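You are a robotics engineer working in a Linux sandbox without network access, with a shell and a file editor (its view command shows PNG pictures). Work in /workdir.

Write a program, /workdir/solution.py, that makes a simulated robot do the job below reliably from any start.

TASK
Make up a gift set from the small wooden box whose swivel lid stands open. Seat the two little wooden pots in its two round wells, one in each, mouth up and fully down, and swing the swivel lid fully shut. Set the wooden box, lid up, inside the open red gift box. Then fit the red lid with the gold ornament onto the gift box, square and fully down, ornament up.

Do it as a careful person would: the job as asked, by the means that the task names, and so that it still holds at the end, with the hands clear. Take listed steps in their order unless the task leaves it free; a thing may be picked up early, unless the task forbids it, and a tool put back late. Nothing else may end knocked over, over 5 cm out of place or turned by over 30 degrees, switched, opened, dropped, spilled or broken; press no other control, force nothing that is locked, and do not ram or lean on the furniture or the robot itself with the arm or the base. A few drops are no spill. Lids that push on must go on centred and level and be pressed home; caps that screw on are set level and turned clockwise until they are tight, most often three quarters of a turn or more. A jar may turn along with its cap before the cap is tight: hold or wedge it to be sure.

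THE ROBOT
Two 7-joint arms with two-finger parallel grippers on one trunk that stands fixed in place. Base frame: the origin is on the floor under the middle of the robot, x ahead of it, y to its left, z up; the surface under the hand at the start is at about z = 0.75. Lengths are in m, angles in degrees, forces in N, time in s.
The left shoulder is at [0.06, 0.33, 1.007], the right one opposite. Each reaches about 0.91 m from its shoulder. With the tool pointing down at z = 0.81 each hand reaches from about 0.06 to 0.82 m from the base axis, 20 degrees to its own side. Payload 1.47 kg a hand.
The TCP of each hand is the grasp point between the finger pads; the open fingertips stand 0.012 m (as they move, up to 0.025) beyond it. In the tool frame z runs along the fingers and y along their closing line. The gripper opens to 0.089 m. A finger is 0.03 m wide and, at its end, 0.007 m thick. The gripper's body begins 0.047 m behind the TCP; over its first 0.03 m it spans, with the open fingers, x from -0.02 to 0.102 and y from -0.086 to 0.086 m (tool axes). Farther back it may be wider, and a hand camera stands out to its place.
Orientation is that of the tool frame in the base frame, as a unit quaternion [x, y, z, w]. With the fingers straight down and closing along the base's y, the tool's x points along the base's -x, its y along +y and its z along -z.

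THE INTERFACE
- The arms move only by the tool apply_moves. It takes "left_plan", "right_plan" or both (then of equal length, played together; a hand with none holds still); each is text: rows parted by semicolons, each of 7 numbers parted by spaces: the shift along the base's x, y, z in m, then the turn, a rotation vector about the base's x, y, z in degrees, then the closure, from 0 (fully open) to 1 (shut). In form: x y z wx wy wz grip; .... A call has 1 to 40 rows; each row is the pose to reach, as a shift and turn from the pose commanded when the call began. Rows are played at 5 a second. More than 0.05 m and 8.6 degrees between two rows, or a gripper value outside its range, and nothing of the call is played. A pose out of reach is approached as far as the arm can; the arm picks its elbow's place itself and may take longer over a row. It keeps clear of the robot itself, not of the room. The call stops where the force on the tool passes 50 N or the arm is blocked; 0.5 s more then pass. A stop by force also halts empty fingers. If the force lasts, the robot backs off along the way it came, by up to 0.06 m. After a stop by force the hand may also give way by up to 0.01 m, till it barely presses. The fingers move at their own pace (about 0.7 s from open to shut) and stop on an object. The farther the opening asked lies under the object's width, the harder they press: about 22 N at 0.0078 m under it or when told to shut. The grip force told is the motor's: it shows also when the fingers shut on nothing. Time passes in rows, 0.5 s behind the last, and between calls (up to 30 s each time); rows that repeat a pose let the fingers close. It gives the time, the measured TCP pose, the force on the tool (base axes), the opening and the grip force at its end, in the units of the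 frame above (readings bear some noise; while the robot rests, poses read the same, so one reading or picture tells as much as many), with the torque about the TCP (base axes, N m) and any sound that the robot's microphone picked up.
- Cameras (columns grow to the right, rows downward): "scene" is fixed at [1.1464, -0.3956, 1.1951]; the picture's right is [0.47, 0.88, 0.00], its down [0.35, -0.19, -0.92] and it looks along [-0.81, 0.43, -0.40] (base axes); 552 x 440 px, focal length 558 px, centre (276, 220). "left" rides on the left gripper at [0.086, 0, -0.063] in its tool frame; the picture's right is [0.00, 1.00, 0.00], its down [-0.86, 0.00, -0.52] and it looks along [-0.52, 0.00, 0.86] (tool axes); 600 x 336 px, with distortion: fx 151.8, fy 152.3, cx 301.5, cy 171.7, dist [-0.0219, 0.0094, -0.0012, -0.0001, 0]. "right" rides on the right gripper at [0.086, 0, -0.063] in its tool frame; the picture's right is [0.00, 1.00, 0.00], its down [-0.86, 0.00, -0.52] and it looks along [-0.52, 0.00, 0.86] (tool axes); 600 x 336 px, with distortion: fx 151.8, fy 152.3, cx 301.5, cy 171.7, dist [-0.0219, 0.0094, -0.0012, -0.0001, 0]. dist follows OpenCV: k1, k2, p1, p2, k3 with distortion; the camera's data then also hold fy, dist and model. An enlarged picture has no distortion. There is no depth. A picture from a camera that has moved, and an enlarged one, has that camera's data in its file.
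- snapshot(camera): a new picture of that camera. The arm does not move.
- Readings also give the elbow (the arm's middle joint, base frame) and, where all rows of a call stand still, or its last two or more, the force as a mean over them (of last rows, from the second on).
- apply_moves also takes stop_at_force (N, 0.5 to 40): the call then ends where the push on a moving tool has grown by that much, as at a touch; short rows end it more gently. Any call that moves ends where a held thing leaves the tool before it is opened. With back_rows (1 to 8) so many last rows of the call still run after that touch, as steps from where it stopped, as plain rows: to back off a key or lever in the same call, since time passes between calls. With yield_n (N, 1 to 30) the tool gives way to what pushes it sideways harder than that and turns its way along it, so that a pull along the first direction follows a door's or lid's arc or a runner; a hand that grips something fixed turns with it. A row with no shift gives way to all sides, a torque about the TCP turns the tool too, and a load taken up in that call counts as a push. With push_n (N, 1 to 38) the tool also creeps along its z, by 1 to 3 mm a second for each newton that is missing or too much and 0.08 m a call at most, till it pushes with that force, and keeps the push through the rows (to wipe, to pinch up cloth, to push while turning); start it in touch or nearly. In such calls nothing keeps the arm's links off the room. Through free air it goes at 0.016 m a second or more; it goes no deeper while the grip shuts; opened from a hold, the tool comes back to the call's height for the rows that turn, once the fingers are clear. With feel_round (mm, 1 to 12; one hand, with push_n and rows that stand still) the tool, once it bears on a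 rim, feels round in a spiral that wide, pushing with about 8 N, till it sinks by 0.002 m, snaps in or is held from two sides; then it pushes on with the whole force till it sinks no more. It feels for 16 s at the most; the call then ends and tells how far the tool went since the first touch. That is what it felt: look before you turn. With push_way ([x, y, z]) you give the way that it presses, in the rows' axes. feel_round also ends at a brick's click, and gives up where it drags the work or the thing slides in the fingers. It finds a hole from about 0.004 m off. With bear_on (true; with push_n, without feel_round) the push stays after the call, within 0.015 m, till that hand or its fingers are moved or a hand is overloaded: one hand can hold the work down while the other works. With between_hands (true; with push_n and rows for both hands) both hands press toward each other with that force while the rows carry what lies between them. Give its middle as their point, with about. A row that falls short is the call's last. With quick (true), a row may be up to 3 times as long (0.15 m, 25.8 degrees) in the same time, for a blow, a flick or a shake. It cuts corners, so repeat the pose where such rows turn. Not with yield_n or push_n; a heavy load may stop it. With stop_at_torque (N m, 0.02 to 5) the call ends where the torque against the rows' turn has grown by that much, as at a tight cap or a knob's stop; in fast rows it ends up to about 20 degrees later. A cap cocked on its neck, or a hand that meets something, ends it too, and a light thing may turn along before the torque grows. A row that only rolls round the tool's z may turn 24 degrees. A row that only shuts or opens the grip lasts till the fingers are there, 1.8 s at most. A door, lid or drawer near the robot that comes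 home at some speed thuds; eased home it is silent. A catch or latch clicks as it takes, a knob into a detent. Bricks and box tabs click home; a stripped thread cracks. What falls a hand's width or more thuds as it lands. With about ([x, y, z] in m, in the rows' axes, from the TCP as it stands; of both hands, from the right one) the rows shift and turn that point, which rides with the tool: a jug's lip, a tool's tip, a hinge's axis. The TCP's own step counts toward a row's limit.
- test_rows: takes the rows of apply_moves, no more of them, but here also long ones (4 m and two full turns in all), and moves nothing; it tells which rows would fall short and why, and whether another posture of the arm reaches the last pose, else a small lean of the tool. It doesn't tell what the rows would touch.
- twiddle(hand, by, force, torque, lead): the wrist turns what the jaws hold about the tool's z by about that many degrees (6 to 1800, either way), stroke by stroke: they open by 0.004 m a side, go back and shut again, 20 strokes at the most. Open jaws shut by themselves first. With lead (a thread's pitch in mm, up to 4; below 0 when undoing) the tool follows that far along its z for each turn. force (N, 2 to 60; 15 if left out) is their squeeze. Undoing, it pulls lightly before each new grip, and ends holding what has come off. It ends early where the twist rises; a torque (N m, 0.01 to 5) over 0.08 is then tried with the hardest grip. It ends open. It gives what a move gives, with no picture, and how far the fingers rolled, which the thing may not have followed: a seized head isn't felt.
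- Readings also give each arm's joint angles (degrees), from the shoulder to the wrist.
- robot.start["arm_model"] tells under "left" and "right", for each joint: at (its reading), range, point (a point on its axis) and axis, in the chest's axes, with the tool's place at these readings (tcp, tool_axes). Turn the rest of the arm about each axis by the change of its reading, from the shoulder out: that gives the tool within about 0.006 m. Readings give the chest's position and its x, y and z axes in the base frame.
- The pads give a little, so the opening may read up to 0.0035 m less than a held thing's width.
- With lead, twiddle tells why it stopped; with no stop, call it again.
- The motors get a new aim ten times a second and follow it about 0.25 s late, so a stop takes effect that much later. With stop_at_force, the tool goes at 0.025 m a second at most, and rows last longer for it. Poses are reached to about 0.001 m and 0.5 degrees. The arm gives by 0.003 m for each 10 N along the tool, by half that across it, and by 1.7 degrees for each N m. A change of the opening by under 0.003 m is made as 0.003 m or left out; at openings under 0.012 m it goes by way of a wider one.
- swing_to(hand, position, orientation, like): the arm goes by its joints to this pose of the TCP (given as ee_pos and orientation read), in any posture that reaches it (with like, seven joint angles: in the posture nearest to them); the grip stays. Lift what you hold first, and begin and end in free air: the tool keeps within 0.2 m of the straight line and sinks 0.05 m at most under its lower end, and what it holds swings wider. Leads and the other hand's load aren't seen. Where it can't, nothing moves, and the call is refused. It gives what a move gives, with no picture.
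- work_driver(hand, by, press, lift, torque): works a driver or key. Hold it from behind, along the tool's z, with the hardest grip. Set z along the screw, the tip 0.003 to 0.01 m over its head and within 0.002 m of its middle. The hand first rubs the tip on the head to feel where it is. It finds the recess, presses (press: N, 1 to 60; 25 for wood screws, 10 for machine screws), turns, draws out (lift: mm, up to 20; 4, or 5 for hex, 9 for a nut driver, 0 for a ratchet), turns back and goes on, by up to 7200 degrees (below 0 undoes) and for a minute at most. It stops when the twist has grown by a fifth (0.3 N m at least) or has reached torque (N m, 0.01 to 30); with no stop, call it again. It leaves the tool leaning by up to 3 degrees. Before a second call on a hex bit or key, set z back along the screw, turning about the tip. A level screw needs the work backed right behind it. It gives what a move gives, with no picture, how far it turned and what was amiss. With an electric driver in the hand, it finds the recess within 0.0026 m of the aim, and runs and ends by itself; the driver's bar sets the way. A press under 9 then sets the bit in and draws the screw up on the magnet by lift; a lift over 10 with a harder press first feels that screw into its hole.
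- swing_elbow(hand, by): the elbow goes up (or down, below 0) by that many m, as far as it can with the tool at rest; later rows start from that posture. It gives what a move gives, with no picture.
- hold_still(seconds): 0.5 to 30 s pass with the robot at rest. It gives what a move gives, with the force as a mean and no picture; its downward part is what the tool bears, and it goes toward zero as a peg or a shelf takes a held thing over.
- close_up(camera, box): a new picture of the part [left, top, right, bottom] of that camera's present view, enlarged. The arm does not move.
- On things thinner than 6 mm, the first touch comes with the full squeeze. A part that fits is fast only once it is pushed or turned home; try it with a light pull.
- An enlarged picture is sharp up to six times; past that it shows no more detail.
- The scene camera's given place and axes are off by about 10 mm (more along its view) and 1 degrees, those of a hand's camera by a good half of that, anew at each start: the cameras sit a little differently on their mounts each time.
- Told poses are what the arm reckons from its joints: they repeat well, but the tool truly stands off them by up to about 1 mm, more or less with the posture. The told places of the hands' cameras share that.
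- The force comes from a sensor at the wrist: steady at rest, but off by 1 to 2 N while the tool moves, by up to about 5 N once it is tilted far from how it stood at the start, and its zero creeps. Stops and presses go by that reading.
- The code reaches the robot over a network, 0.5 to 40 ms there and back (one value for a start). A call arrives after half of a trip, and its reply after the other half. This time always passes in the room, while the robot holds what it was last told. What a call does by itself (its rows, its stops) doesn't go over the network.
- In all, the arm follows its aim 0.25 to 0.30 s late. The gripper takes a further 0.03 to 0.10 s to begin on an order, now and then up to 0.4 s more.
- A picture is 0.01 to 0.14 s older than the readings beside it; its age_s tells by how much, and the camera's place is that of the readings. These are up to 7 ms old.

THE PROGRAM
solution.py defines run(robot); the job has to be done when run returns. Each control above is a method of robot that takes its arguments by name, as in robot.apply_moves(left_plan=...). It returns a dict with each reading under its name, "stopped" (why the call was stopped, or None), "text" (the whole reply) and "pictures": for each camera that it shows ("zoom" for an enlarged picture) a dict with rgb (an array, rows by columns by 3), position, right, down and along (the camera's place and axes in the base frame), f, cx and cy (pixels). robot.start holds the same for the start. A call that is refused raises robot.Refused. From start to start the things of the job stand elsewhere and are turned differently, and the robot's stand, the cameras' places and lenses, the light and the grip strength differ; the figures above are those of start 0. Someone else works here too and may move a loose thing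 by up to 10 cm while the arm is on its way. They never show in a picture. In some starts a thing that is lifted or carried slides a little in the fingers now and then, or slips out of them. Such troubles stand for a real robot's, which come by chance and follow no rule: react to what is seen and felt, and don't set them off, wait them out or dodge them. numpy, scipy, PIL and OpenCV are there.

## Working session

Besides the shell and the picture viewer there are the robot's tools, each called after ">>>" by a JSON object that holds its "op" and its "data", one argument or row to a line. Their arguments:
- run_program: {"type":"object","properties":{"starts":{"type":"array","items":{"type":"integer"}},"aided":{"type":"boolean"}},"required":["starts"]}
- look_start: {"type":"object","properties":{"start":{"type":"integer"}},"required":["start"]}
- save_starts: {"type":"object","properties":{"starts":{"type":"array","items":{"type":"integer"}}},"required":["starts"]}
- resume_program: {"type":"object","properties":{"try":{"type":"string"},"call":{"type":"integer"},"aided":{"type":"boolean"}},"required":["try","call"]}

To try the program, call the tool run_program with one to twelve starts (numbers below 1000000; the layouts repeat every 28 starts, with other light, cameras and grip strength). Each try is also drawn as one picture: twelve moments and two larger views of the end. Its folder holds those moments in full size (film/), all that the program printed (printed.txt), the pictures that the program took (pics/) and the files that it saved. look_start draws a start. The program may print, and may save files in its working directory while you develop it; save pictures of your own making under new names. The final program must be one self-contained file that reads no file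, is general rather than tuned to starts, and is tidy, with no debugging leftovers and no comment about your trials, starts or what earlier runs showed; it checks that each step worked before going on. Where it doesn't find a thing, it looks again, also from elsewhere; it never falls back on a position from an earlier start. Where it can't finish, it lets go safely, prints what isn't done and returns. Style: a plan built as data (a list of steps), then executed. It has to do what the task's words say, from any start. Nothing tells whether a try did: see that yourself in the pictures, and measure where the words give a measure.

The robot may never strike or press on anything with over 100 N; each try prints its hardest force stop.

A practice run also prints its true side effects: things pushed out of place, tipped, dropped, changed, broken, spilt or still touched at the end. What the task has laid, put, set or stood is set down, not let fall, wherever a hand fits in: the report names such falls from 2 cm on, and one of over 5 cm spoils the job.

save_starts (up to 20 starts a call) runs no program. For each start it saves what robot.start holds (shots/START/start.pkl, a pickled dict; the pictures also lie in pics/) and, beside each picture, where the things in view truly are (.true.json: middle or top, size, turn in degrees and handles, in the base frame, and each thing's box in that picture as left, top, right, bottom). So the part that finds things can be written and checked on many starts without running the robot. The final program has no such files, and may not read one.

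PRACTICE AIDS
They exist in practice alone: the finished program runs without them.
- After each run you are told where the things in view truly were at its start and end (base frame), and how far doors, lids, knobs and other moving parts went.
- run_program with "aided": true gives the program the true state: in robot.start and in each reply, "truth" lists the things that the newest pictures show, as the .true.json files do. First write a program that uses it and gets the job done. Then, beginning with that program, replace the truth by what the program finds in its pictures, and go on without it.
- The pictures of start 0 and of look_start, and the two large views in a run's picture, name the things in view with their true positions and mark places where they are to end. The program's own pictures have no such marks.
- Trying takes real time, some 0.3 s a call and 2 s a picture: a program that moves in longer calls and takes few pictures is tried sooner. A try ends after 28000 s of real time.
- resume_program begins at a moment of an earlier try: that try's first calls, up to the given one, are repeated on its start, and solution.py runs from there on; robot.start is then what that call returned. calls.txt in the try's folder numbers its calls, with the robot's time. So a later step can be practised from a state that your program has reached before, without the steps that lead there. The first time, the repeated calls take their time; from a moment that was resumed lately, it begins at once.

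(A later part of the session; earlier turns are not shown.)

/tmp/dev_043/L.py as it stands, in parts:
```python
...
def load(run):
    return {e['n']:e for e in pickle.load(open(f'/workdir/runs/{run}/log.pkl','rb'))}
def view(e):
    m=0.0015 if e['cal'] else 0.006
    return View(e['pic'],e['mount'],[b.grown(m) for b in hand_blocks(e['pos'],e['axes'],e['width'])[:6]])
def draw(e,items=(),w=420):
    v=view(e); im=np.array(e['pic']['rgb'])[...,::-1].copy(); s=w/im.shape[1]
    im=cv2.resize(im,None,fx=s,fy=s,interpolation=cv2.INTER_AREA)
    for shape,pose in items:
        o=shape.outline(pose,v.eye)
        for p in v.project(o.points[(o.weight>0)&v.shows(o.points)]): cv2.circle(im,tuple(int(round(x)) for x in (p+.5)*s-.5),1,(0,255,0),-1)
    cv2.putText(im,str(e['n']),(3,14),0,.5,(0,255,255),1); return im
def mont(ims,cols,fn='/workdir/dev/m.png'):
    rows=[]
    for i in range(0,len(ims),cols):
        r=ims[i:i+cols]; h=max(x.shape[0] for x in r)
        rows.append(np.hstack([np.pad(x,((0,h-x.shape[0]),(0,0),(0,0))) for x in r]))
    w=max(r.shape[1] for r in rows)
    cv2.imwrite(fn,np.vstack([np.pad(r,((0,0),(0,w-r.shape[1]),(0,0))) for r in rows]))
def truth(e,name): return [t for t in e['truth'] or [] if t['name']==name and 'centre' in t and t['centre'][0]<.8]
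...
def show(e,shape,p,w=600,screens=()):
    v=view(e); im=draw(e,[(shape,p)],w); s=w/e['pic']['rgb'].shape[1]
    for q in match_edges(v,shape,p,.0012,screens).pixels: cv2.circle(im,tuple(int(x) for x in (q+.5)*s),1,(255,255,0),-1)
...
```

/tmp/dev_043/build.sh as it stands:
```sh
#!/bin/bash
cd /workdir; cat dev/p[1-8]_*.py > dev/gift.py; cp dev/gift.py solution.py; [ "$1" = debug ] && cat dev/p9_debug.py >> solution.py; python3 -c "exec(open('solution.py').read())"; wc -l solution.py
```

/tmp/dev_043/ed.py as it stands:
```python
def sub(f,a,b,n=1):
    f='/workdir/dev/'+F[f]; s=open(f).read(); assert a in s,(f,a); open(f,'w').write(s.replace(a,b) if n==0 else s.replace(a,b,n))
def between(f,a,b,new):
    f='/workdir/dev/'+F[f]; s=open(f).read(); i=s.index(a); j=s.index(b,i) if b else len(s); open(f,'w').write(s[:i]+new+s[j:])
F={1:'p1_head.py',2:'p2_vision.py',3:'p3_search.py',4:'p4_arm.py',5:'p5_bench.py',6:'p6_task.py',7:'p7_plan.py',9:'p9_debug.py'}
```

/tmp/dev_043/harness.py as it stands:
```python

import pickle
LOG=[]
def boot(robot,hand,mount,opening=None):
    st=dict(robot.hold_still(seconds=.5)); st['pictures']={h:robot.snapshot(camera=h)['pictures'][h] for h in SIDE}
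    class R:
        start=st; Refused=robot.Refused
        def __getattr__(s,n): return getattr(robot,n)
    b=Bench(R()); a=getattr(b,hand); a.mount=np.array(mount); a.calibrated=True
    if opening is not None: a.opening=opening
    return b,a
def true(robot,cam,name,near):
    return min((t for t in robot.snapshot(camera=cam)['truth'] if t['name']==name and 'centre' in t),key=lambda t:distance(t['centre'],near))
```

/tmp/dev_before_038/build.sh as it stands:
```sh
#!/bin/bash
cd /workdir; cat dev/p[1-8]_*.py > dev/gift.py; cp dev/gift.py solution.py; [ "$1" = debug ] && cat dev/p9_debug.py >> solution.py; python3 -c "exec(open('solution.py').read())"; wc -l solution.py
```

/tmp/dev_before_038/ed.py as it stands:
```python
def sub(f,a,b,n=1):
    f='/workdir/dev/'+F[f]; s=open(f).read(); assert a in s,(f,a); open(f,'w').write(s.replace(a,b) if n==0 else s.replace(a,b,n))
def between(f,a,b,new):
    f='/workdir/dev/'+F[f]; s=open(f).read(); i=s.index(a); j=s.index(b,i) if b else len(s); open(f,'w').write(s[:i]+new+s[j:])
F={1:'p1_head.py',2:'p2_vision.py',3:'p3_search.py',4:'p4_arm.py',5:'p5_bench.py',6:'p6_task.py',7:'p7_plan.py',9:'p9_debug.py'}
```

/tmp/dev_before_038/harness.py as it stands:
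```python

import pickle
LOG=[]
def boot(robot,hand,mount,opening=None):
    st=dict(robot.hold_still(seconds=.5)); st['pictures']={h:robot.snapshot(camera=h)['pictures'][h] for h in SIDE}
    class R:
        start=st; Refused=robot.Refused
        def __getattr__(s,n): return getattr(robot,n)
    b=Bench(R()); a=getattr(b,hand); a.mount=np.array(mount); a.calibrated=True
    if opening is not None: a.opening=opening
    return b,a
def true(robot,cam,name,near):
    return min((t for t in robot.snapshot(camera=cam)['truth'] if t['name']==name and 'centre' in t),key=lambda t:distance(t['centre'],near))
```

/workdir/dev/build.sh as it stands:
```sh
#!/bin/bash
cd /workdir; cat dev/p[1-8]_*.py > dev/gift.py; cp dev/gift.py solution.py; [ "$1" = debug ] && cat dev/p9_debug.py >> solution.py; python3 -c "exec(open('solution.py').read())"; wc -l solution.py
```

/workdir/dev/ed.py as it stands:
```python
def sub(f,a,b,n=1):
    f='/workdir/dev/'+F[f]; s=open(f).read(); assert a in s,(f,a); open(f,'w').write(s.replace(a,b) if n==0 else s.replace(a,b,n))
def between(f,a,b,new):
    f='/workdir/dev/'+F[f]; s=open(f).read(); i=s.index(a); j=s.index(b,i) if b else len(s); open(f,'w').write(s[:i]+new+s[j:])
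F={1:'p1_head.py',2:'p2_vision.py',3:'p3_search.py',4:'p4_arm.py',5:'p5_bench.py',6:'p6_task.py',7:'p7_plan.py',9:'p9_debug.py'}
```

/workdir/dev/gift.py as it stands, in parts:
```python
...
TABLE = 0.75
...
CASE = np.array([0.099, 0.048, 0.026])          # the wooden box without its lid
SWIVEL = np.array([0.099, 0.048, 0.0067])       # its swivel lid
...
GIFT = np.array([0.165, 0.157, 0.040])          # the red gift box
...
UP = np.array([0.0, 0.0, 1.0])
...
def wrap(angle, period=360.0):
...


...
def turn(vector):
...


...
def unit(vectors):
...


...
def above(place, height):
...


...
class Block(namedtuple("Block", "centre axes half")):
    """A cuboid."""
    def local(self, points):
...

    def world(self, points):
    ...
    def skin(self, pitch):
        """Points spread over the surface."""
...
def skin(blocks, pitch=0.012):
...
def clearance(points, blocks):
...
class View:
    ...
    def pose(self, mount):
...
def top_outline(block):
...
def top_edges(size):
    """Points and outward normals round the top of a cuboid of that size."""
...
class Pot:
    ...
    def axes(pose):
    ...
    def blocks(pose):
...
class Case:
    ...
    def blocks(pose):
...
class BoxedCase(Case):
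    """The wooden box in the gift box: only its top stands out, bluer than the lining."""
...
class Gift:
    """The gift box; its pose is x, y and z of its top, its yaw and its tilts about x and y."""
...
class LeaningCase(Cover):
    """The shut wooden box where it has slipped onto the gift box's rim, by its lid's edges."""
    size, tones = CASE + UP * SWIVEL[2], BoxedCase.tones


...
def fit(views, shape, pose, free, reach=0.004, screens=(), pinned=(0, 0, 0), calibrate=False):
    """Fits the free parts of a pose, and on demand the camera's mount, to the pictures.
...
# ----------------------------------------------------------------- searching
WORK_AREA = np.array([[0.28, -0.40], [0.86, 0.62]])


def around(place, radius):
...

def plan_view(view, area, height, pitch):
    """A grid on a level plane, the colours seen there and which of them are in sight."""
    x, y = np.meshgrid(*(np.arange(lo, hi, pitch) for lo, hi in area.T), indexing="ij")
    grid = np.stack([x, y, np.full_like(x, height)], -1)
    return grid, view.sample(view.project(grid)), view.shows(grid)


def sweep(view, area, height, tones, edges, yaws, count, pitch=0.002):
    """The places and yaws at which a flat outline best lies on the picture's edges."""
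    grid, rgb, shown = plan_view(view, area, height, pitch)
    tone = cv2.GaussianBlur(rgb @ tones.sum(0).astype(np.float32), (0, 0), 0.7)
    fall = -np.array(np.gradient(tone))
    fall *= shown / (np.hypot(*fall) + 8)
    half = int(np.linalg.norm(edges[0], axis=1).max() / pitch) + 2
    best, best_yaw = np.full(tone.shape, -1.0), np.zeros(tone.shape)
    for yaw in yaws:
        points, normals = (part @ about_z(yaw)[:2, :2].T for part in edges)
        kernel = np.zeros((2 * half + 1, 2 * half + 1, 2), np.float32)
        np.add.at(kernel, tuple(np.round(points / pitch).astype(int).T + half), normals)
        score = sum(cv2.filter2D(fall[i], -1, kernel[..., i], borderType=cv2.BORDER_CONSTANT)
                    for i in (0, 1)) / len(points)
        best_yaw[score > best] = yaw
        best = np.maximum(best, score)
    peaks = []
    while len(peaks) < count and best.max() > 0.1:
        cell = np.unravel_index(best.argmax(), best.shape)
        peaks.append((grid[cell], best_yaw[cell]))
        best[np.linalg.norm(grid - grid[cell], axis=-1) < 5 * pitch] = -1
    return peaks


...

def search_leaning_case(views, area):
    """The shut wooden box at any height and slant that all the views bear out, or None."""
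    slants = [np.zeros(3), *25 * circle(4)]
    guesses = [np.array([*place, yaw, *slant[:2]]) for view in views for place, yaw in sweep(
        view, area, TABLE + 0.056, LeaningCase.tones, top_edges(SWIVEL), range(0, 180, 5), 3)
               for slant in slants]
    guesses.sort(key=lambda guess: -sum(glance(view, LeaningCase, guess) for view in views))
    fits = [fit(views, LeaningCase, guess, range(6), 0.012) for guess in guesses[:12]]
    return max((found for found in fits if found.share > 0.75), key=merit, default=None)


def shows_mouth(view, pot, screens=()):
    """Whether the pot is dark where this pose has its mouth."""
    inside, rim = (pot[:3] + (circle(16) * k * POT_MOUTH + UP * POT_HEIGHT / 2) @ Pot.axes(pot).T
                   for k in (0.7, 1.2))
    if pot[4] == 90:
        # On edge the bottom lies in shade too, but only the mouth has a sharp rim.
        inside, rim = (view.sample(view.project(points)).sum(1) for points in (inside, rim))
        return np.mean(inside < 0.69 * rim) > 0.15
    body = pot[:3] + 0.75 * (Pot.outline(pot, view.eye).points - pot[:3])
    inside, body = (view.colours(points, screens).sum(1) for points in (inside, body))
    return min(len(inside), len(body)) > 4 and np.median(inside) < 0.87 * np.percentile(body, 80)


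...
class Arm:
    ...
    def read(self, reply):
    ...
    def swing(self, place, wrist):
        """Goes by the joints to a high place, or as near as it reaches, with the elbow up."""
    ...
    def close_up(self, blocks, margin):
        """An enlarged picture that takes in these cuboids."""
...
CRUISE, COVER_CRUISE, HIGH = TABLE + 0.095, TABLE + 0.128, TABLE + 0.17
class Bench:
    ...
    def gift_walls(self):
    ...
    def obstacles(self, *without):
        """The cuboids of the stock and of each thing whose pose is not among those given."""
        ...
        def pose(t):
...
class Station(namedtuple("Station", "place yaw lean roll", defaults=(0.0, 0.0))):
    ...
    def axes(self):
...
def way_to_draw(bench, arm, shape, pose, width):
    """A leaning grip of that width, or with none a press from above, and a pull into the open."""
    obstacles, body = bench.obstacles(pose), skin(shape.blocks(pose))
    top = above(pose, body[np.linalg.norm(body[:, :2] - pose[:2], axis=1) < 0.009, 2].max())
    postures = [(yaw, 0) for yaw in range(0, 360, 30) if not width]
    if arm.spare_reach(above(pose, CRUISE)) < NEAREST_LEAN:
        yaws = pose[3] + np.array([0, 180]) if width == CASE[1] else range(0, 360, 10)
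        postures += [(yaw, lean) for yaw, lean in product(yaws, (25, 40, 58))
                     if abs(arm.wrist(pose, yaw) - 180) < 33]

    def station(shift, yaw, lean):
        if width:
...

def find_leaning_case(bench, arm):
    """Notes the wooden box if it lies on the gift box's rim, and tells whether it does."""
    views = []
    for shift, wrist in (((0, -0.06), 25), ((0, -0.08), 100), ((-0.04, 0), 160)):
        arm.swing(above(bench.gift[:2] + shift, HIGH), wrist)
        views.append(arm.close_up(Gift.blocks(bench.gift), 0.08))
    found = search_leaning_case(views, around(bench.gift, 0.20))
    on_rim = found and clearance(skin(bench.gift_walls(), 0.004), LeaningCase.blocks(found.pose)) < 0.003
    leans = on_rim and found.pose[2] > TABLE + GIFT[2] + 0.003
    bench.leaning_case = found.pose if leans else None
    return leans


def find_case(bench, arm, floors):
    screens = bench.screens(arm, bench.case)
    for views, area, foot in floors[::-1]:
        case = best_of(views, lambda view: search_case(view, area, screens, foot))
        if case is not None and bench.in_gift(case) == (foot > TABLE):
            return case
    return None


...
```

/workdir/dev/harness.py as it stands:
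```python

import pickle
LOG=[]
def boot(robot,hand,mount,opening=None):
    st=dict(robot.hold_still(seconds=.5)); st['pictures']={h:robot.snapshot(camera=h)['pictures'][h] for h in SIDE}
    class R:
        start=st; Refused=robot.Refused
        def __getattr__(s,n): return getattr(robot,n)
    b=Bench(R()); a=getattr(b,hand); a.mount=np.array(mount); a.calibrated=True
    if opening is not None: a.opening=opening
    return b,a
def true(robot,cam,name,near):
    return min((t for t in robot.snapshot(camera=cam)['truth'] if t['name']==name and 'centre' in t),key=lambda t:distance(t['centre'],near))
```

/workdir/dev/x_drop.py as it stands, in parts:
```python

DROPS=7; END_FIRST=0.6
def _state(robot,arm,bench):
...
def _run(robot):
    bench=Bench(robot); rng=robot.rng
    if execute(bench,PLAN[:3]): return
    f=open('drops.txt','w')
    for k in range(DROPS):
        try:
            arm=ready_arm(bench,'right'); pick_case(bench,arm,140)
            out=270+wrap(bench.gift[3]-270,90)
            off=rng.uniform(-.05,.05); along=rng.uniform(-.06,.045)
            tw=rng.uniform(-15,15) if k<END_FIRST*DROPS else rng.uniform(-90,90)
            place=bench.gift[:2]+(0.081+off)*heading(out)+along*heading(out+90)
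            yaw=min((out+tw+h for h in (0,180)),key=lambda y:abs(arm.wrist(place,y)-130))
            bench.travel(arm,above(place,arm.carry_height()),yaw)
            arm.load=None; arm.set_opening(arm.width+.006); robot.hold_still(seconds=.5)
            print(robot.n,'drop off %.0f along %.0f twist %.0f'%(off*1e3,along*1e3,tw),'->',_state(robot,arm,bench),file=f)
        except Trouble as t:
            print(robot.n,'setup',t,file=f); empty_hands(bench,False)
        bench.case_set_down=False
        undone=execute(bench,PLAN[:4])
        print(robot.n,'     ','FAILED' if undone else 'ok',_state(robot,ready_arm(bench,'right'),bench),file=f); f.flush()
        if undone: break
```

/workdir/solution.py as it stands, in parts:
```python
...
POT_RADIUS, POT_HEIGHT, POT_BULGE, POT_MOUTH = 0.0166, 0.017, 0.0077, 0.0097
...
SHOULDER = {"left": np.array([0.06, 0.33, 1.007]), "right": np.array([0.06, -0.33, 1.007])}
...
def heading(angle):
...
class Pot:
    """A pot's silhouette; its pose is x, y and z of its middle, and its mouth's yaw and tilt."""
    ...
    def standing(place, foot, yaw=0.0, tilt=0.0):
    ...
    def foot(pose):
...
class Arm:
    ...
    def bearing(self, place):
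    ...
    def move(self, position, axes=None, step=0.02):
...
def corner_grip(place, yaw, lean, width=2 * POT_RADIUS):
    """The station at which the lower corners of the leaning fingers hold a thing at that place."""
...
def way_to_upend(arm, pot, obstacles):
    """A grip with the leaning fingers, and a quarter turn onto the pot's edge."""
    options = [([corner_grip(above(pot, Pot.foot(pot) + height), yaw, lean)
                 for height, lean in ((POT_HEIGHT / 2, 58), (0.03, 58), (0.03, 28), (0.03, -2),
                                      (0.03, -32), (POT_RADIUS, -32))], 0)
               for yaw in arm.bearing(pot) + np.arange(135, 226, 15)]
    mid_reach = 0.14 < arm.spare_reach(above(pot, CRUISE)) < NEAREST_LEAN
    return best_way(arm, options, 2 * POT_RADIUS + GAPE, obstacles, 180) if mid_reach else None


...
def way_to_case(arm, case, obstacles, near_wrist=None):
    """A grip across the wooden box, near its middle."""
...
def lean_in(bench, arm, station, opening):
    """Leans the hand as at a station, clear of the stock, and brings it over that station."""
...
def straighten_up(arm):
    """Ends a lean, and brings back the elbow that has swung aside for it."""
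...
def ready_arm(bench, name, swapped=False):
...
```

```bash
cd /workdir; cat > dev/lean_eval.py <<'E'
import sys,time,glob,os; sys.path.insert(0,'/workdir/dev')
from L import *
def sets(pat):
    out=[]
    for d in sorted(glob.glob('/workdir/runs/'+pat)):
        run=os.path.basename(d); L=load(run); es=[e for e in L.values() if 'find_leaning_case' in e['st']]
        seen=set(); i=0; groups=[]
        for e in es:
            if groups and e['n']-groups[-1][-1]['n']<=3: groups[-1].append(e)
            else: groups.append([e])
        for g in groups:
            b=[t for e in g for t in truth(e,'filled wooden box')]; l=[t for e in g for t in truth(e,'swivel lid')]
            if not l or not b: out.append((run,g,None)); continue
            k=(tuple(l[0]['centre']),g[0]['hand'])
            if k in seen: continue
            seen.add(k); n=unit(np.array(l[0]['axis'])); tv=np.degrees(np.arccos(n[2]))*unit(np.cross(UP,n))
            h=np.array(l[0]['handles'][0])-l[0]['centre']; h=turn(-tv)@h
            out.append((run,g,np.array([*(l[0]['centre']+n*.0034),np.degrees(np.arctan2(h[1],h[0])),*tv[:2]])))
    return out
if __name__=='__main__':
    ims=[]
    for run,g,t in sets(sys.argv[1]):
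        V=[view(e) for e in g]; t0=time.time(); f=search_leaning_case(V,around(g[0]['gift'],.2)); dt=time.time()-t0
        ft=fit(V,LeaningCase,t,range(6),.004) if t is not None else None
        ok=f and t is not None and np.linalg.norm(f.pose[:3]-t[:3])<.003
        print(run[9:],g[0]['n'],g[0]['hand'],'T',None if t is None else np.round(t[[2,4,5]],3),'from truth',ft and '%.2f %d'%(ft.share,ft.count),'|','ok ' if ok else 'BAD',f and ('%.2f %d'%(f.share,f.count),np.round((f.pose-t)[:3]*1e3,1).tolist() if t is not None else f.pose,np.round(wrap((f.pose-t)[3:],180),1).tolist() if t is not None else ''),'%.1fs'%dt)
        if not ok and t is not None and t[2]>.79 and len(ims)<15: ims+=[show(e,LeaningCase,t,420) if len(sys.argv)>2 else draw(e,[],420) for e in g]
    if ims: mont(ims,len(g))
E
python3 dev/lean_eval.py '045_*'
```

```text
11 163 right T [  0.803 -22.225   0.   ] from truth 0.96 344 | ok  ('0.96 344', [-0.4, 0.2, 0.3], [-0.6, -0.5, -0.8]) 1.0s
11 234 right T [ 0.801 24.772 -1.18 ] from truth 0.97 306 | BAD None 1.0s
2 91 right T [  0.809 -33.215   0.   ] from truth 0.92 332 | ok  ('0.92 332', [-1.0, 0.2, 0.9], [0.2, -0.2, -1.6]) 1.0s
2 163 right T [0.823 0.    0.   ] from truth 0.89 320 | ok  ('0.89 320', [-1.1, 1.1, 0.2], [0.3, -0.4, 1.0]) 1.0s
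2 205 right T [ 0.805 29.887  0.   ] from truth 0.92 299 | BAD None 0.9s
3 92 right T [ 0.805 29.389  0.   ] from truth 0.90 303 | BAD None 0.9s
4 139 right T [ 0.801 24.986  3.569] from truth 1.00 318 | ok  ('0.77 249', [0.4, 1.8, 1.8], [-1.9, -1.8, -0.5]) 0.9s
4 160 right T [  0.805 -25.537   0.   ] from truth 0.93 333 | ok  ('0.93 334', [0.1, -2.1, 1.0], [0.9, -1.1, -1.4]) 0.9s
4 202 right T [0.823 0.    0.   ] from truth 0.91 329 | ok  ('0.91 329', [0.8, -1.1, 1.3], [-0.0, 0.5, 0.6]) 1.0s
4 244 right T [ 0.802 26.777 -4.165] from truth 0.99 335 | BAD None 1.0s
5 108 right T [  0.81  -35.605   0.   ] from truth 0.87 306 | ok  ('0.88 310', [0.5, -1.0, -0.2], [-1.0, -1.0, 0.5]) 0.9s
5 150 right T [  0.807 -29.389   0.   ] from truth 0.84 302 | ok  ('0.84 302', [0.1, -0.5, 0.2], [0.8, -0.4, -3.1]) 1.0s
5 221 right T [  0.807 -26.822   0.   ] from truth 0.95 341 | ok  ('0.95 341', [-0.1, -0.3, 0.2], [0.1, -0.8, -3.0]) 1.0s
5 277 right T [  0.806 -25.537   0.   ] from truth 0.95 343 | ok  ('0.96 344', [0.1, -0.6, -0.6], [-0.4, -1.1, -1.1]) 1.1s
5 319 right T [  0.803 -22.394   4.714] from truth 0.96 346 | ok  ('0.96 346', [0.1, -0.2, 0.5], [-0.4, -0.4, -2.8]) 1.0s
5 375 right T [  0.808 -26.822   0.   ] from truth 0.95 343 | ok  ('0.95 343', [-0.1, -0.3, -0.2], [0.6, 0.7, 0.9]) 0.9s
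5 417 right T [ 0.801 24.241 -2.365] from truth 0.92 291 | BAD None 1.1s
6 214 right T [  0.809 -30.669   0.   ] from truth 0.91 328 | ok  ('0.91 328', [0.2, -0.1, 0.1], [-0.4, -0.2, -1.0]) 1.0s
6 338 right T [  0.807 -26.821  -0.596] from truth 0.91 329 | ok  ('0.91 329', [0.4, -0.5, -0.5], [-0.9, -1.1, -0.4]) 1.0s
6 380 right T [  0.806 -24.774  -0.59 ] from truth 0.90 324 | ok  ('0.90 324', [0.4, 0.4, -0.3], [-0.5, -1.5, -0.8]) 1.0s
6 423 right T [ 0.801 24.734  4.122] from truth 0.97 312 | BAD None 1.0s
6 484 right T [ 0.805 30.668  0.601] from truth 0.91 301 | BAD None 1.1s
8 91 right T [ 0.802 26.818 -1.192] from truth 0.92 302 | ok  ('0.91 298', [0.4, 1.0, 0.1], [0.0, -0.4, -1.0]) 1.1s
8 133 right T [  0.805 -22.973   0.   ] from truth 0.98 353 | ok  ('0.98 353', [1.0, 0.2, 0.3], [0.8, -0.3, -1.3]) 1.1s
8 175 right T [ 0.806 31.945  0.   ] from truth 0.87 302 | BAD None 1.0s
9 123 right T [ 0.807 34.007  0.   ] from truth 0.79 284 | BAD None 1.0s
```

View /workdir/dev/m.png

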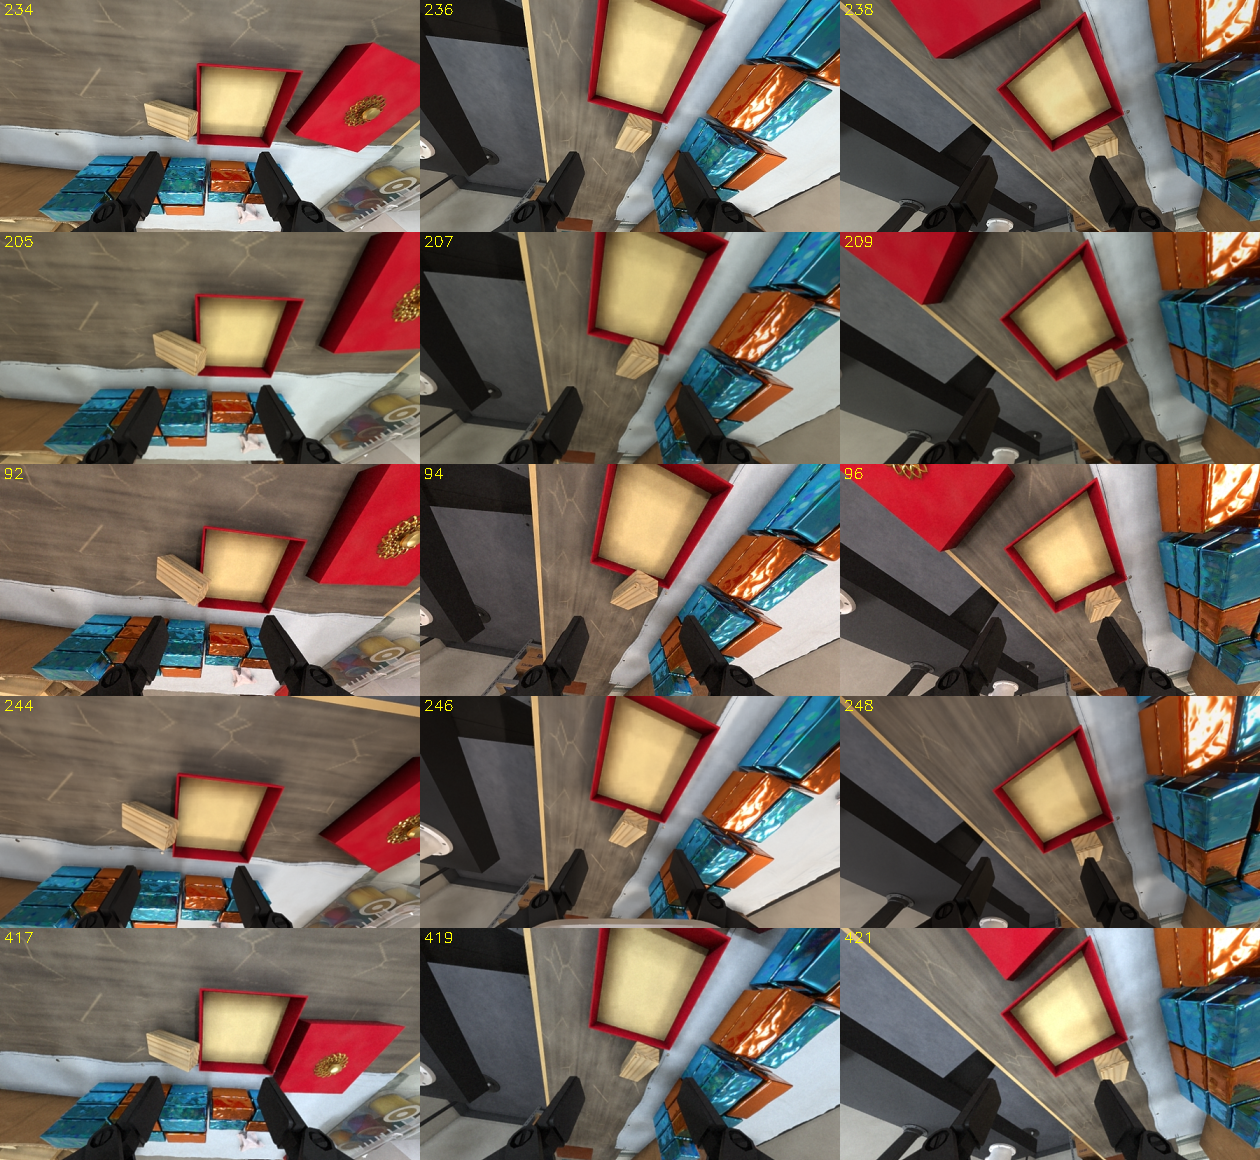

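```bash
cd /workdir; python3 - <<'E'
import sys; sys.path.insert(0,'dev')
from ed import *
sub(3,'''[0.86, 0.62]])
''','''[0.86, 0.62]])
BASE_FRAME = Block(np.zeros(3), np.eye(3), np.zeros(3))
''')
sub(3,'''def plan_view(view, area, height, pitch):
    """A grid on a level plane, the colours seen there and which of them are in sight."""
    x, y = np.meshgrid(*(np.arange(lo, hi, pitch) for lo, hi in area.T), indexing="ij")
    grid = np.stack([x, y, np.full_like(x, height)], -1)
''','''def plan_view(view, area, height, pitch, frame=BASE_FRAME):
    """A grid at one height in a frame, the colours seen there and which of them are in sight."""
    x, y = np.meshgrid(*(np.arange(lo, hi, pitch) for lo, hi in area.T), indexing="ij")
    grid = frame.world(np.stack([x, y, np.full_like(x, height)], -1))
''')
sub(3,'''count, pitch=0.002):''','''count, pitch=0.002, frame=BASE_FRAME):''')
sub(3,'''plan_view(view, area, height, pitch)
    tone''','''plan_view(view, area, height, pitch, frame)
    tone''')
between(3,'def search_leaning_case(','def shows_mouth(','''def search_leaning_case(views, walls):
    """The shut wooden box on one of these walls, level or sloping to either side, or None."""
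    fits = []
    for wall, slope in product(walls, (-27, 0, 27)):
        tilt = slope * wall.axes[:, wall.half.argmax()]
        ramp = wall._replace(centre=wall.world(UP * wall.half), axes=turn(tilt))
        facing = max(views, key=lambda view: unit(ramp.local(view.eye))[2])
        peaks = sweep(facing, around(np.zeros(2), 0.14), LeaningCase.size[2], LeaningCase.tones,
                      top_edges(SWIVEL), range(0, 180, 5), 2, frame=ramp)
        fits += [fit(views, LeaningCase, np.array([*place, yaw, *tilt[:2]]), range(6), 0.008)
                 for place, yaw in peaks]
    rim = skin(walls, 0.004)
    return max((found for found in fits if found.share > 0.75 and found.count > 150
                and found.pose[2] > TABLE + GIFT[2] + 0.003
                and abs(clearance(rim, LeaningCase.blocks(found.pose))) < 0.005),
               key=merit, default=None)


''')
sub(2,'''    size, tones = CASE + UP * SWIVEL[2], BoxedCase.tones
''','''    size, tones, slack = CASE + UP * SWIVEL[2], BoxedCase.tones, 0.001

    @classmethod
    def outline(cls, pose, eye):
        block = cls.blocks(pose)[0]
        edge = top_outline(block)
        return edge._replace(weight=edge.weight * (unit(block.local(eye))[2] > 0.6))
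''')
between(6,'def find_leaning_case(','def find_case(','''def find_leaning_case(bench, arm):
    """Notes the wooden box if it lies on the gift box's rim, and tells whether it does."""
    views = []
    for dx, dy, wrist in ((0, -0.19, 25), (0, -0.04, 25), (-0.02, -0.19, 100), (-0.04, 0, 160)):
        arm.swing(above(bench.gift[:2] + (dx, dy), HIGH), wrist)
        views.append(arm.close_up(Gift.blocks(bench.gift), 0.08))
    found = search_leaning_case(views, bench.gift_walls())
    bench.leaning_case = found.pose if found else None
    return bool(found)


''')
sub(5,'''    obstacles, body = bench.obstacles(pose), skin(shape.blocks(pose))
''','''    obstacles, body = bench.obstacles(pose) + Gift.blocks(bench.gift), skin(shape.blocks(pose))
''')
s=open('dev/lean_eval.py').read()
s=s.replace("around(g[0]['gift'],.2))","Bench.gift_walls(type('B',(),dict(gift=g[0]['gift']))))")
open('dev/lean_eval.py','w').write(s)
E
bash dev/build.sh; python3 dev/lean_eval.py '045_*'
```

```text
1977 solution.py
11 163 right T [  0.803 -22.225   0.   ] from truth 0.96 344 | ok  ('0.96 344', [-0.4, 0.2, 0.2], [-0.6, -0.5, -0.8]) 2.0s
11 234 right T [ 0.801 24.772 -1.18 ] from truth 0.92 110 | BAD None 2.1s
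2 91 right T [  0.809 -33.215   0.   ] from truth 0.92 332 | ok  ('0.92 332', [-1.0, 0.2, 0.9], [0.2, -0.2, -1.6]) 1.8s
2 163 right T [0.823 0.    0.   ] from truth 0.91 329 | ok  ('0.91 329', [-1.1, 1.1, 0.2], [0.3, -0.4, 1.0]) 1.9s
2 205 right T [ 0.805 29.887  0.   ] from truth 0.84 101 | BAD None 2.0s
3 92 right T [ 0.805 29.389  0.   ] from truth 0.82 99 | BAD None 2.0s
4 139 right T [ 0.801 24.986  3.569] from truth 0.99 119 | BAD None 1.7s
4 160 right T [  0.805 -25.537   0.   ] from truth 0.93 333 | ok  ('0.93 334', [0.1, -2.1, 1.0], [0.9, -1.1, -1.3]) 1.9s
4 202 right T [0.823 0.    0.   ] from truth 0.91 329 | ok  ('0.91 329', [0.8, -1.1, 1.3], [-0.0, 0.5, 0.6]) 1.9s
4 244 right T [ 0.802 26.777 -4.165] from truth 1.00 120 | BAD None 2.0s
5 108 right T [  0.81  -35.605   0.   ] from truth 0.91 321 | ok  ('0.91 320', [0.5, -1.0, -0.2], [-1.0, -1.1, 0.6]) 1.9s
5 150 right T [  0.807 -29.389   0.   ] from truth 0.84 302 | ok  ('0.84 302', [0.1, -0.5, 0.2], [0.8, -0.4, -3.1]) 1.9s
5 221 right T [  0.807 -26.822   0.   ] from truth 0.95 341 | ok  ('0.95 342', [-0.1, -0.3, 0.2], [0.1, -0.8, -3.0]) 2.1s
5 277 right T [  0.806 -25.537   0.   ] from truth 0.95 343 | ok  ('0.96 345', [0.1, -0.6, -0.6], [-0.4, -1.1, -1.1]) 2.0s
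5 319 right T [  0.803 -22.394   4.714] from truth 0.96 346 | ok  ('0.96 346', [0.1, -0.2, 0.5], [-0.4, -0.4, -2.8]) 2.0s
5 375 right T [  0.808 -26.822   0.   ] from truth 0.96 344 | ok  ('0.96 344', [-0.1, -0.3, -0.2], [0.6, 0.7, 0.9]) 2.0s
5 417 right T [ 0.801 24.241 -2.365] from truth 0.86 103 | BAD None 2.0s
6 214 right T [  0.809 -30.669   0.   ] from truth 0.91 328 | ok  ('0.91 328', [0.2, -0.1, 0.1], [-0.4, -0.2, -1.0]) 1.8s
6 338 right T [  0.807 -26.821  -0.596] from truth 0.91 329 | ok  ('0.91 329', [0.4, -0.5, -0.5], [-0.9, -1.1, -0.4]) 2.0s
6 380 right T [  0.806 -24.774  -0.59 ] from truth 0.90 324 | ok  ('0.90 325', [0.4, 0.4, -0.3], [-0.5, -1.5, -0.8]) 2.0s
6 423 right T [ 0.801 24.734  4.122] from truth 0.99 119 | BAD None 2.1s
6 484 right T [ 0.805 30.668  0.601] from truth 0.92 110 | BAD None 2.0s
8 91 right T [ 0.802 26.818 -1.192] from truth 0.88 106 | BAD None 1.9s
8 133 right T [  0.805 -22.973   0.   ] from truth 0.98 353 | ok  ('0.98 353', [1.0, 0.2, 0.3], [0.8, -0.3, -1.3]) 2.0s
8 175 right T [ 0.806 31.945  0.   ] from truth 0.88 105 | BAD None 2.1s
9 123 right T [ 0.807 34.007  0.   ] from truth 0.82 99 | BAD None 1.9s
```

```bash
cd /workdir; python3 - <<'E'
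import sys; sys.path.insert(0,'dev')
from ed import *
between(2,'''
    @classmethod
    def outline(cls, pose, eye):
        block = cls.blocks(pose)[0]
''','''

NAMES =''','')
E
bash dev/build.sh; grep -n -A6 "^class LeaningCase" dev/p2_vision.py; python3 dev/lean_eval.py '045_*' | cut -c1-150
```

```text
1971 solution.py
253:class LeaningCase(Cover):
254-    """The shut wooden box where it has slipped onto the gift box's rim, by its lid's edges."""
255-    size, tones, slack = CASE + UP * SWIVEL[2], BoxedCase.tones, 0.001
256-
257-
258-NAMES = {Pot: "pot", Case: "wooden box", Gift: "gift box", Cover: "red lid"}
259-
11 163 right T [  0.803 -22.225   0.   ] from truth 0.96 344 | ok  ('0.96 344', [-0.4, 0.2, 0.2], [-0.6, -0.5, -0.8]) 2.1s
11 234 right T [ 0.801 24.772 -1.18 ] from truth 0.97 306 | ok  ('0.97 306', [0.5, 1.2, -0.4], [0.2, -0.5, -0.5]) 2.1s
2 91 right T [  0.809 -33.215   0.   ] from truth 0.92 332 | ok  ('0.92 332', [-1.0, 0.2, 0.9], [0.2, -0.2, -1.6]) 2.0s
2 163 right T [0.823 0.    0.   ] from truth 0.91 329 | ok  ('0.91 329', [-1.1, 1.1, 0.2], [0.3, -0.4, 1.0]) 2.1s
2 205 right T [ 0.805 29.887  0.   ] from truth 0.92 299 | ok  ('0.92 298', [-1.0, 1.2, 0.4], [-0.6, -0.8, -0.8]) 2.0s
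3 92 right T [ 0.805 29.389  0.   ] from truth 0.91 304 | ok  ('0.91 304', [-0.3, 1.7, 1.4], [-1.1, -0.8, -1.0]) 2.1s
4 139 right T [ 0.801 24.986  3.569] from truth 1.00 318 | ok  ('1.00 318', [0.4, -0.5, 1.4], [-1.1, 0.1, -0.4]) 2.1s
4 160 right T [  0.805 -25.537   0.   ] from truth 0.93 333 | ok  ('0.93 334', [0.1, -2.1, 1.0], [0.9, -1.1, -1.3]) 2.0s
4 202 right T [0.823 0.    0.   ] from truth 0.91 329 | ok  ('0.91 329', [0.8, -1.1, 1.3], [-0.0, 0.5, 0.6]) 2.1s
4 244 right T [ 0.802 26.777 -4.165] from truth 1.00 336 | ok  ('1.00 336', [0.5, -0.4, 0.6], [-0.3, -0.2, -0.8]) 2.1s
5 108 right T [  0.81  -35.605   0.   ] from truth 0.91 321 | ok  ('0.91 320', [0.5, -1.0, -0.2], [-1.0, -1.1, 0.6]) 2.1s
5 150 right T [  0.807 -29.389   0.   ] from truth 0.84 302 | ok  ('0.84 302', [0.1, -0.5, 0.2], [0.8, -0.4, -3.1]) 2.0s
5 221 right T [  0.807 -26.822   0.   ] from truth 0.95 341 | ok  ('0.95 342', [-0.1, -0.3, 0.2], [0.1, -0.8, -3.0]) 2.2s
5 277 right T [  0.806 -25.537   0.   ] from truth 0.95 343 | ok  ('0.96 345', [0.1, -0.6, -0.6], [-0.4, -1.1, -1.1]) 2.0s
5 319 right T [  0.803 -22.394   4.714] from truth 0.96 346 | ok  ('0.96 346', [0.1, -0.2, 0.5], [-0.4, -0.4, -2.8]) 2.0s
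5 375 right T [  0.808 -26.822   0.   ] from truth 0.96 344 | ok  ('0.96 344', [-0.1, -0.3, -0.2], [0.6, 0.7, 0.9]) 1.9s
5 417 right T [ 0.801 24.241 -2.365] from truth 0.92 291 | BAD None 2.0s
6 214 right T [  0.809 -30.669   0.   ] from truth 0.91 328 | ok  ('0.91 328', [0.2, -0.1, 0.1], [-0.4, -0.2, -1.0]) 2.3s
6 338 right T [  0.807 -26.821  -0.596] from truth 0.91 329 | ok  ('0.91 329', [0.4, -0.5, -0.5], [-0.9, -1.1, -0.4]) 2.2s
6 380 right T [  0.806 -24.774  -0.59 ] from truth 0.90 324 | ok  ('0.90 325', [0.4, 0.4, -0.3], [-0.5, -1.5, -0.8]) 2.2s
6 423 right T [ 0.801 24.734  4.122] from truth 0.97 312 | ok  ('0.97 312', [0.8, 0.5, 0.2], [-0.6, -0.5, -0.4]) 2.3s
6 484 right T [ 0.805 30.668  0.601] from truth 0.91 303 | ok  ('0.91 303', [-0.2, 1.9, 1.4], [0.7, -1.2, 0.5]) 2.2s
8 91 right T [ 0.802 26.818 -1.192] from truth 0.92 302 | ok  ('0.92 302', [0.4, 0.9, 0.1], [0.0, -0.3, -1.0]) 2.2s
8 133 right T [  0.805 -22.973   0.   ] from truth 0.98 353 | ok  ('0.98 353', [1.0, 0.2, 0.3], [0.8, -0.3, -1.3]) 2.1s
8 175 right T [ 0.806 31.945  0.   ] from truth 0.87 304 | ok  ('0.84 292', [0.4, 2.0, 1.5], [-0.3, -0.5, -1.2]) 2.2s
9 123 right T [ 0.807 34.007  0.   ] from truth 0.79 286 | BAD ('0.81 291', [-1.1, 2.4, 2.1], [-1.2, -1.1, -1.8]) 2.2s
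```

```bash
cd /workdir; python3 - <<'E'
import pickle,glob
s=pickle.load(open(sorted(glob.glob('shots/*/start.pkl'))[0],'rb'))
m=s['arm_model']['right']
print(m if not isinstance(m,dict) else {k:(v if k!='joints' else '') for k,v in m.items()})
for j in m.get('joints',[]): print(j)
E
for f in $(grep -l "turn_pot_over>take_along" runs/*/trace.txt); do echo $f; grep -E "turn_pot_over>take_along>(move|lean_in>travel|descend|feel)" $f | sed -E 's/seat_pot>turn_pot_over>take_along>//; s/right hand out of reach.*/SHORT/; s/stopped in.*//' | awk '{printf "%s%s(%s,%s)%s ", ($3=="lean_in>travel"?"\n  " $4 $5 " yaw " $8 " ":""), "", $12,$13,$14} END{print ""}'; done
```

```text
{'at': [82.78, -50.01, -48.73, 117.21, -35.69, 98.95, -139.88], 'range': [[-175.0, 175.0], [-116.0, 118.0], [-175.0, 175.0], [-3.0, 181.0], [-175.0, 175.0], [-95.0, 178.0], [-175.0, 175.0]], 'point': [[0.06, -0.33, 0.0], [0.06, -0.33, 0.0], [0.0318, -0.5527, 0.1883], [0.0737, -0.5356, 0.2148], [0.3539, -0.3581, 0.3303], [0.3539, -0.3581, 0.3303], [0.4119, -0.3091, 0.2333]], 'axis': [[0.0, 0.0, 1.0], [-0.9921, 0.1257, 0.0], [-0.0963, -0.7601, 0.6426], [-0.5936, 0.5621, 0.5759], [0.7546, 0.6375, 0.1556], [-0.6453, 0.7639, -0.0005], [0.0003, -0.0004, -1.0]], 'slides': [False, False, False, False, False, False, False], 'tcp': [0.412, -0.3092, 0.0835], 'tool_axes': [[-1.0, -0.0012, -0.0003], [-0.0012, 1.0, -0.0004], [0.0003, -0.0004, -1.0]]}
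runs/045_start6/trace.txt

  [0.5059,-0.1469, yaw -142.3 (1.1,-15.4) (8.6,-172.3) (9.1,-169.4) (62.7,-128.7) (63.8,-158.7) (52.6,-175.3)SHORT 
  [0.4777,-0.162, yaw -142.8 (33.3,-11.2) (15.7,-175.1) (16.5,-171.4) (64.3,-123.9) (65.3,-154.1) (41.8,-175.2)SHORT 
```

```bash
cd /workdir; tail -1 runs/043_start93/calls.txt; bash dev/build.sh >/dev/null; cat dev/harness.py >> solution.py; cat >> solution.py <<'E'
def run(robot):
    b,a=boot(robot,'right',np.zeros(6)); b.left.parked=True; b.back=.9
    for d in (.41,.45,.49,.53,.57):
        out=[]
        for w in (135,150,165,174,180,186,195,210,225):
            pot=Pot.standing(SHOULDER['right'][:2]+d*heading(-30),TABLE+.004,0,180); yaw=a.bearing(pot)+w
            way=[corner_grip(above(pot, Pot.foot(pot) + height), yaw, lean) for height, lean in ((POT_HEIGHT / 2, 58), (0.03, 58), (0.03, 28), (0.03, -2),(0.03, -32), (POT_RADIUS, -32))]
            k=-1; j=0
            try:
                lean_in(b,a,way[0],.04)
                for k,s in enumerate(way):
                    a.move(s.place,s.axes,step=.01)
                    if k==0: j=a.joints[6]
                r='ok'
            except (Trouble,robot.Refused) as t: r='FAIL%d'%k
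            out.append('%d:%s(%.0f,%.0f)'%(w,r,j,a.joints[2]))
            try: straighten_up(a)
            except robot.Refused as t: out.append('refused')
        print(d,*out)
E
```

```text
131 207.4 s swing_to
```

>>> {"op": "resume_program", "data": {
  "try": "043_start94",
  "call": 154
}}

```text
start 94: the program ran to its end; ended at 1181 s after 570 calls; force stops 0; side effects: none; picture: runs/046_start94/film.png
truly, at the start (base frame, m): wooden pot middle [0.539, -0.359, 0.758], turned 81.0 degrees; pin end well top [0.651, -0.219, 0.752], turned 35.0 degrees; wooden pot middle [0.514, -0.101, 0.758], turned 150.0 degrees; free end well top [0.689, -0.193, 0.752], turned 35.0 degrees; swivel lid middle [0.596, -0.246, 0.78], turned to 120.0 degrees (shut 0.0, open 135.0); filled wooden box middle [0.67, -0.206, 0.763], turned 35.0 degrees; red gift box top [0.62, 0.03, 0.753], turned 90.0 degrees; red gift box lid middle [0.509, 0.329, 0.777], turned 159.0 degrees; red gift box middle [0.62, 0.03, 0.77], turned 90.0 degrees
truly, at the end (base frame, m): pin end well top [0.622, -0.038, 0.787], turned 74.0 degrees; free end well top [0.633, 0.003, 0.769], turned 74.0 degrees; swivel lid middle [0.626, -0.006, 0.803], turned to 0.9 degrees (shut 0.0, open 135.0); filled wooden box middle [0.627, -0.013, 0.788], turned 74.0 degrees; red gift box top [0.62, 0.03, 0.753], turned 90.0 degrees; red gift box lid middle [0.509, 0.329, 0.777], turned 159.0 degrees; cut sheet of wrapping foil middle [0.53, -0.75, 0.75], its own corners [[0.624, -0.825, 0.751], [0.616, -0.665, 0.751], [0.436, -0.675, 0.75], [0.445, -0.834, 0.75]], 100% lying open; cut sheet of wrapping foil middle [0.55, -0.945, 0.75], its own corners [[0.633, -1.032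, 0.75], [0.647, -0.873, 0.75], [0.468, -0.857, 0.75], [0.454, -1.017, 0.751]], 100% lying open; wrapped parcel middle [0.816, -0.287, 0.868], turned 93.0 degrees; wrapped parcel middle [0.813, -0.288, 0.801], turned 92.0 degrees; wrapped parcel middle [0.811, -0.288, 0.767], turned 93.0 degrees
truly, parts that move: swivel lid turns from 0 (shut) to 135 (open) degrees: 120 at the start, 0.9 to 120 on the way, 0.9 at the end; swivel lid turns from 0 (shut) to 135 (open) degrees: 0.9 at the start, 0.9 to 0.9 on the way, 0.9 at the end; swivel lid turns from 0 (shut) to 135 (open) degrees: -0 at the start, -0 to -0 on the way, -0 at the end
0.41 135:ok(160,19) 150:ok(164,24) 165:ok(175,-19) 174:ok(-9,-50) 180:ok(-3,-2) 186:ok(-43,-135) 195:ok(-87,-141) 210:ok(-163,-27) 225:ok(-160,-22)
0.45 135:ok(158,14) 150:ok(163,16) 165:ok(169,16) 174:ok(38,0) 180:ok(4,5) 186:ok(-43,-149) 195:ok(-169,-19) 210:ok(-162,-18) 225:ok(-158,-17)
0.49 135:ok(156,11) 150:ok(163,12) 165:FAIL4(173,-52) 174:ok(35,11) 180:ok(0,2) 186:ok(-42,-17) 195:ok(-172,-12) 210:ok(-163,-14) 225:ok(-156,-14)
0.53 135:ok(153,9) 150:ok(165,10) 165:ok(47,4) 174:ok(40,20) 180:ok(-2,-2) 186:ok(-42,-20) 195:FAIL4(-86,72) 210:ok(-165,-12) 225:ok(-154,-11)
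0.57 135:ok(150,9) 150:ok(168,12) 165:ok(67,14) 174:FAIL5(26,10) 180:ok(-1,-0) 186:ok(-27,-11) 195:FAIL5(-70,-6) 210:ok(-168,-13) 225:ok(-149,-10)
```

```bash
cd /workdir; python3 - <<'E'
import sys; sys.path.insert(0,'dev')
from ed import *
sub(5,'''    """A grip with the leaning fingers, and a quarter turn onto the pot's edge."""
''','''    """A grip with the leaning fingers, and a quarter turn onto the pot's edge.

    The wrist comes straight on the way, so the hand leans in the arm's plane or well off it.
    """
''')
sub(5,'''arm.bearing(pot) + np.arange(135, 226, 15)]''','''arm.bearing(pot) + 180 + np.array([0, -32, 32, -45, 45])]''')
s=open('dev/x_drop.py').read()
s=s.replace("DROPS=7; END_FIRST=0.6","DROPS=7").replace("tw=rng.uniform(-15,15) if k<END_FIRST*DROPS else rng.uniform(-90,90)","tw=rng.choice((-1,1))*(rng.uniform(0,13)+13*k)").replace("off=rng.uniform(-.05,.05)","off=rng.uniform(-.8,1)*(.05-.004*k)")
s=s.replace("arm=ready_arm(bench,'right'); pick_case","arm=ready_arm(bench,'right' if way_to_case(bench.right,bench.case,bench.obstacles(bench.case)) else 'left'); pick_case")
open('dev/x_drop.py','w').write(s)
E
bash dev/build.sh debug; cat dev/x_drop.py >> solution.py; python3 -c "exec(open('solution.py').read())"
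```

```text
2052 solution.py
```

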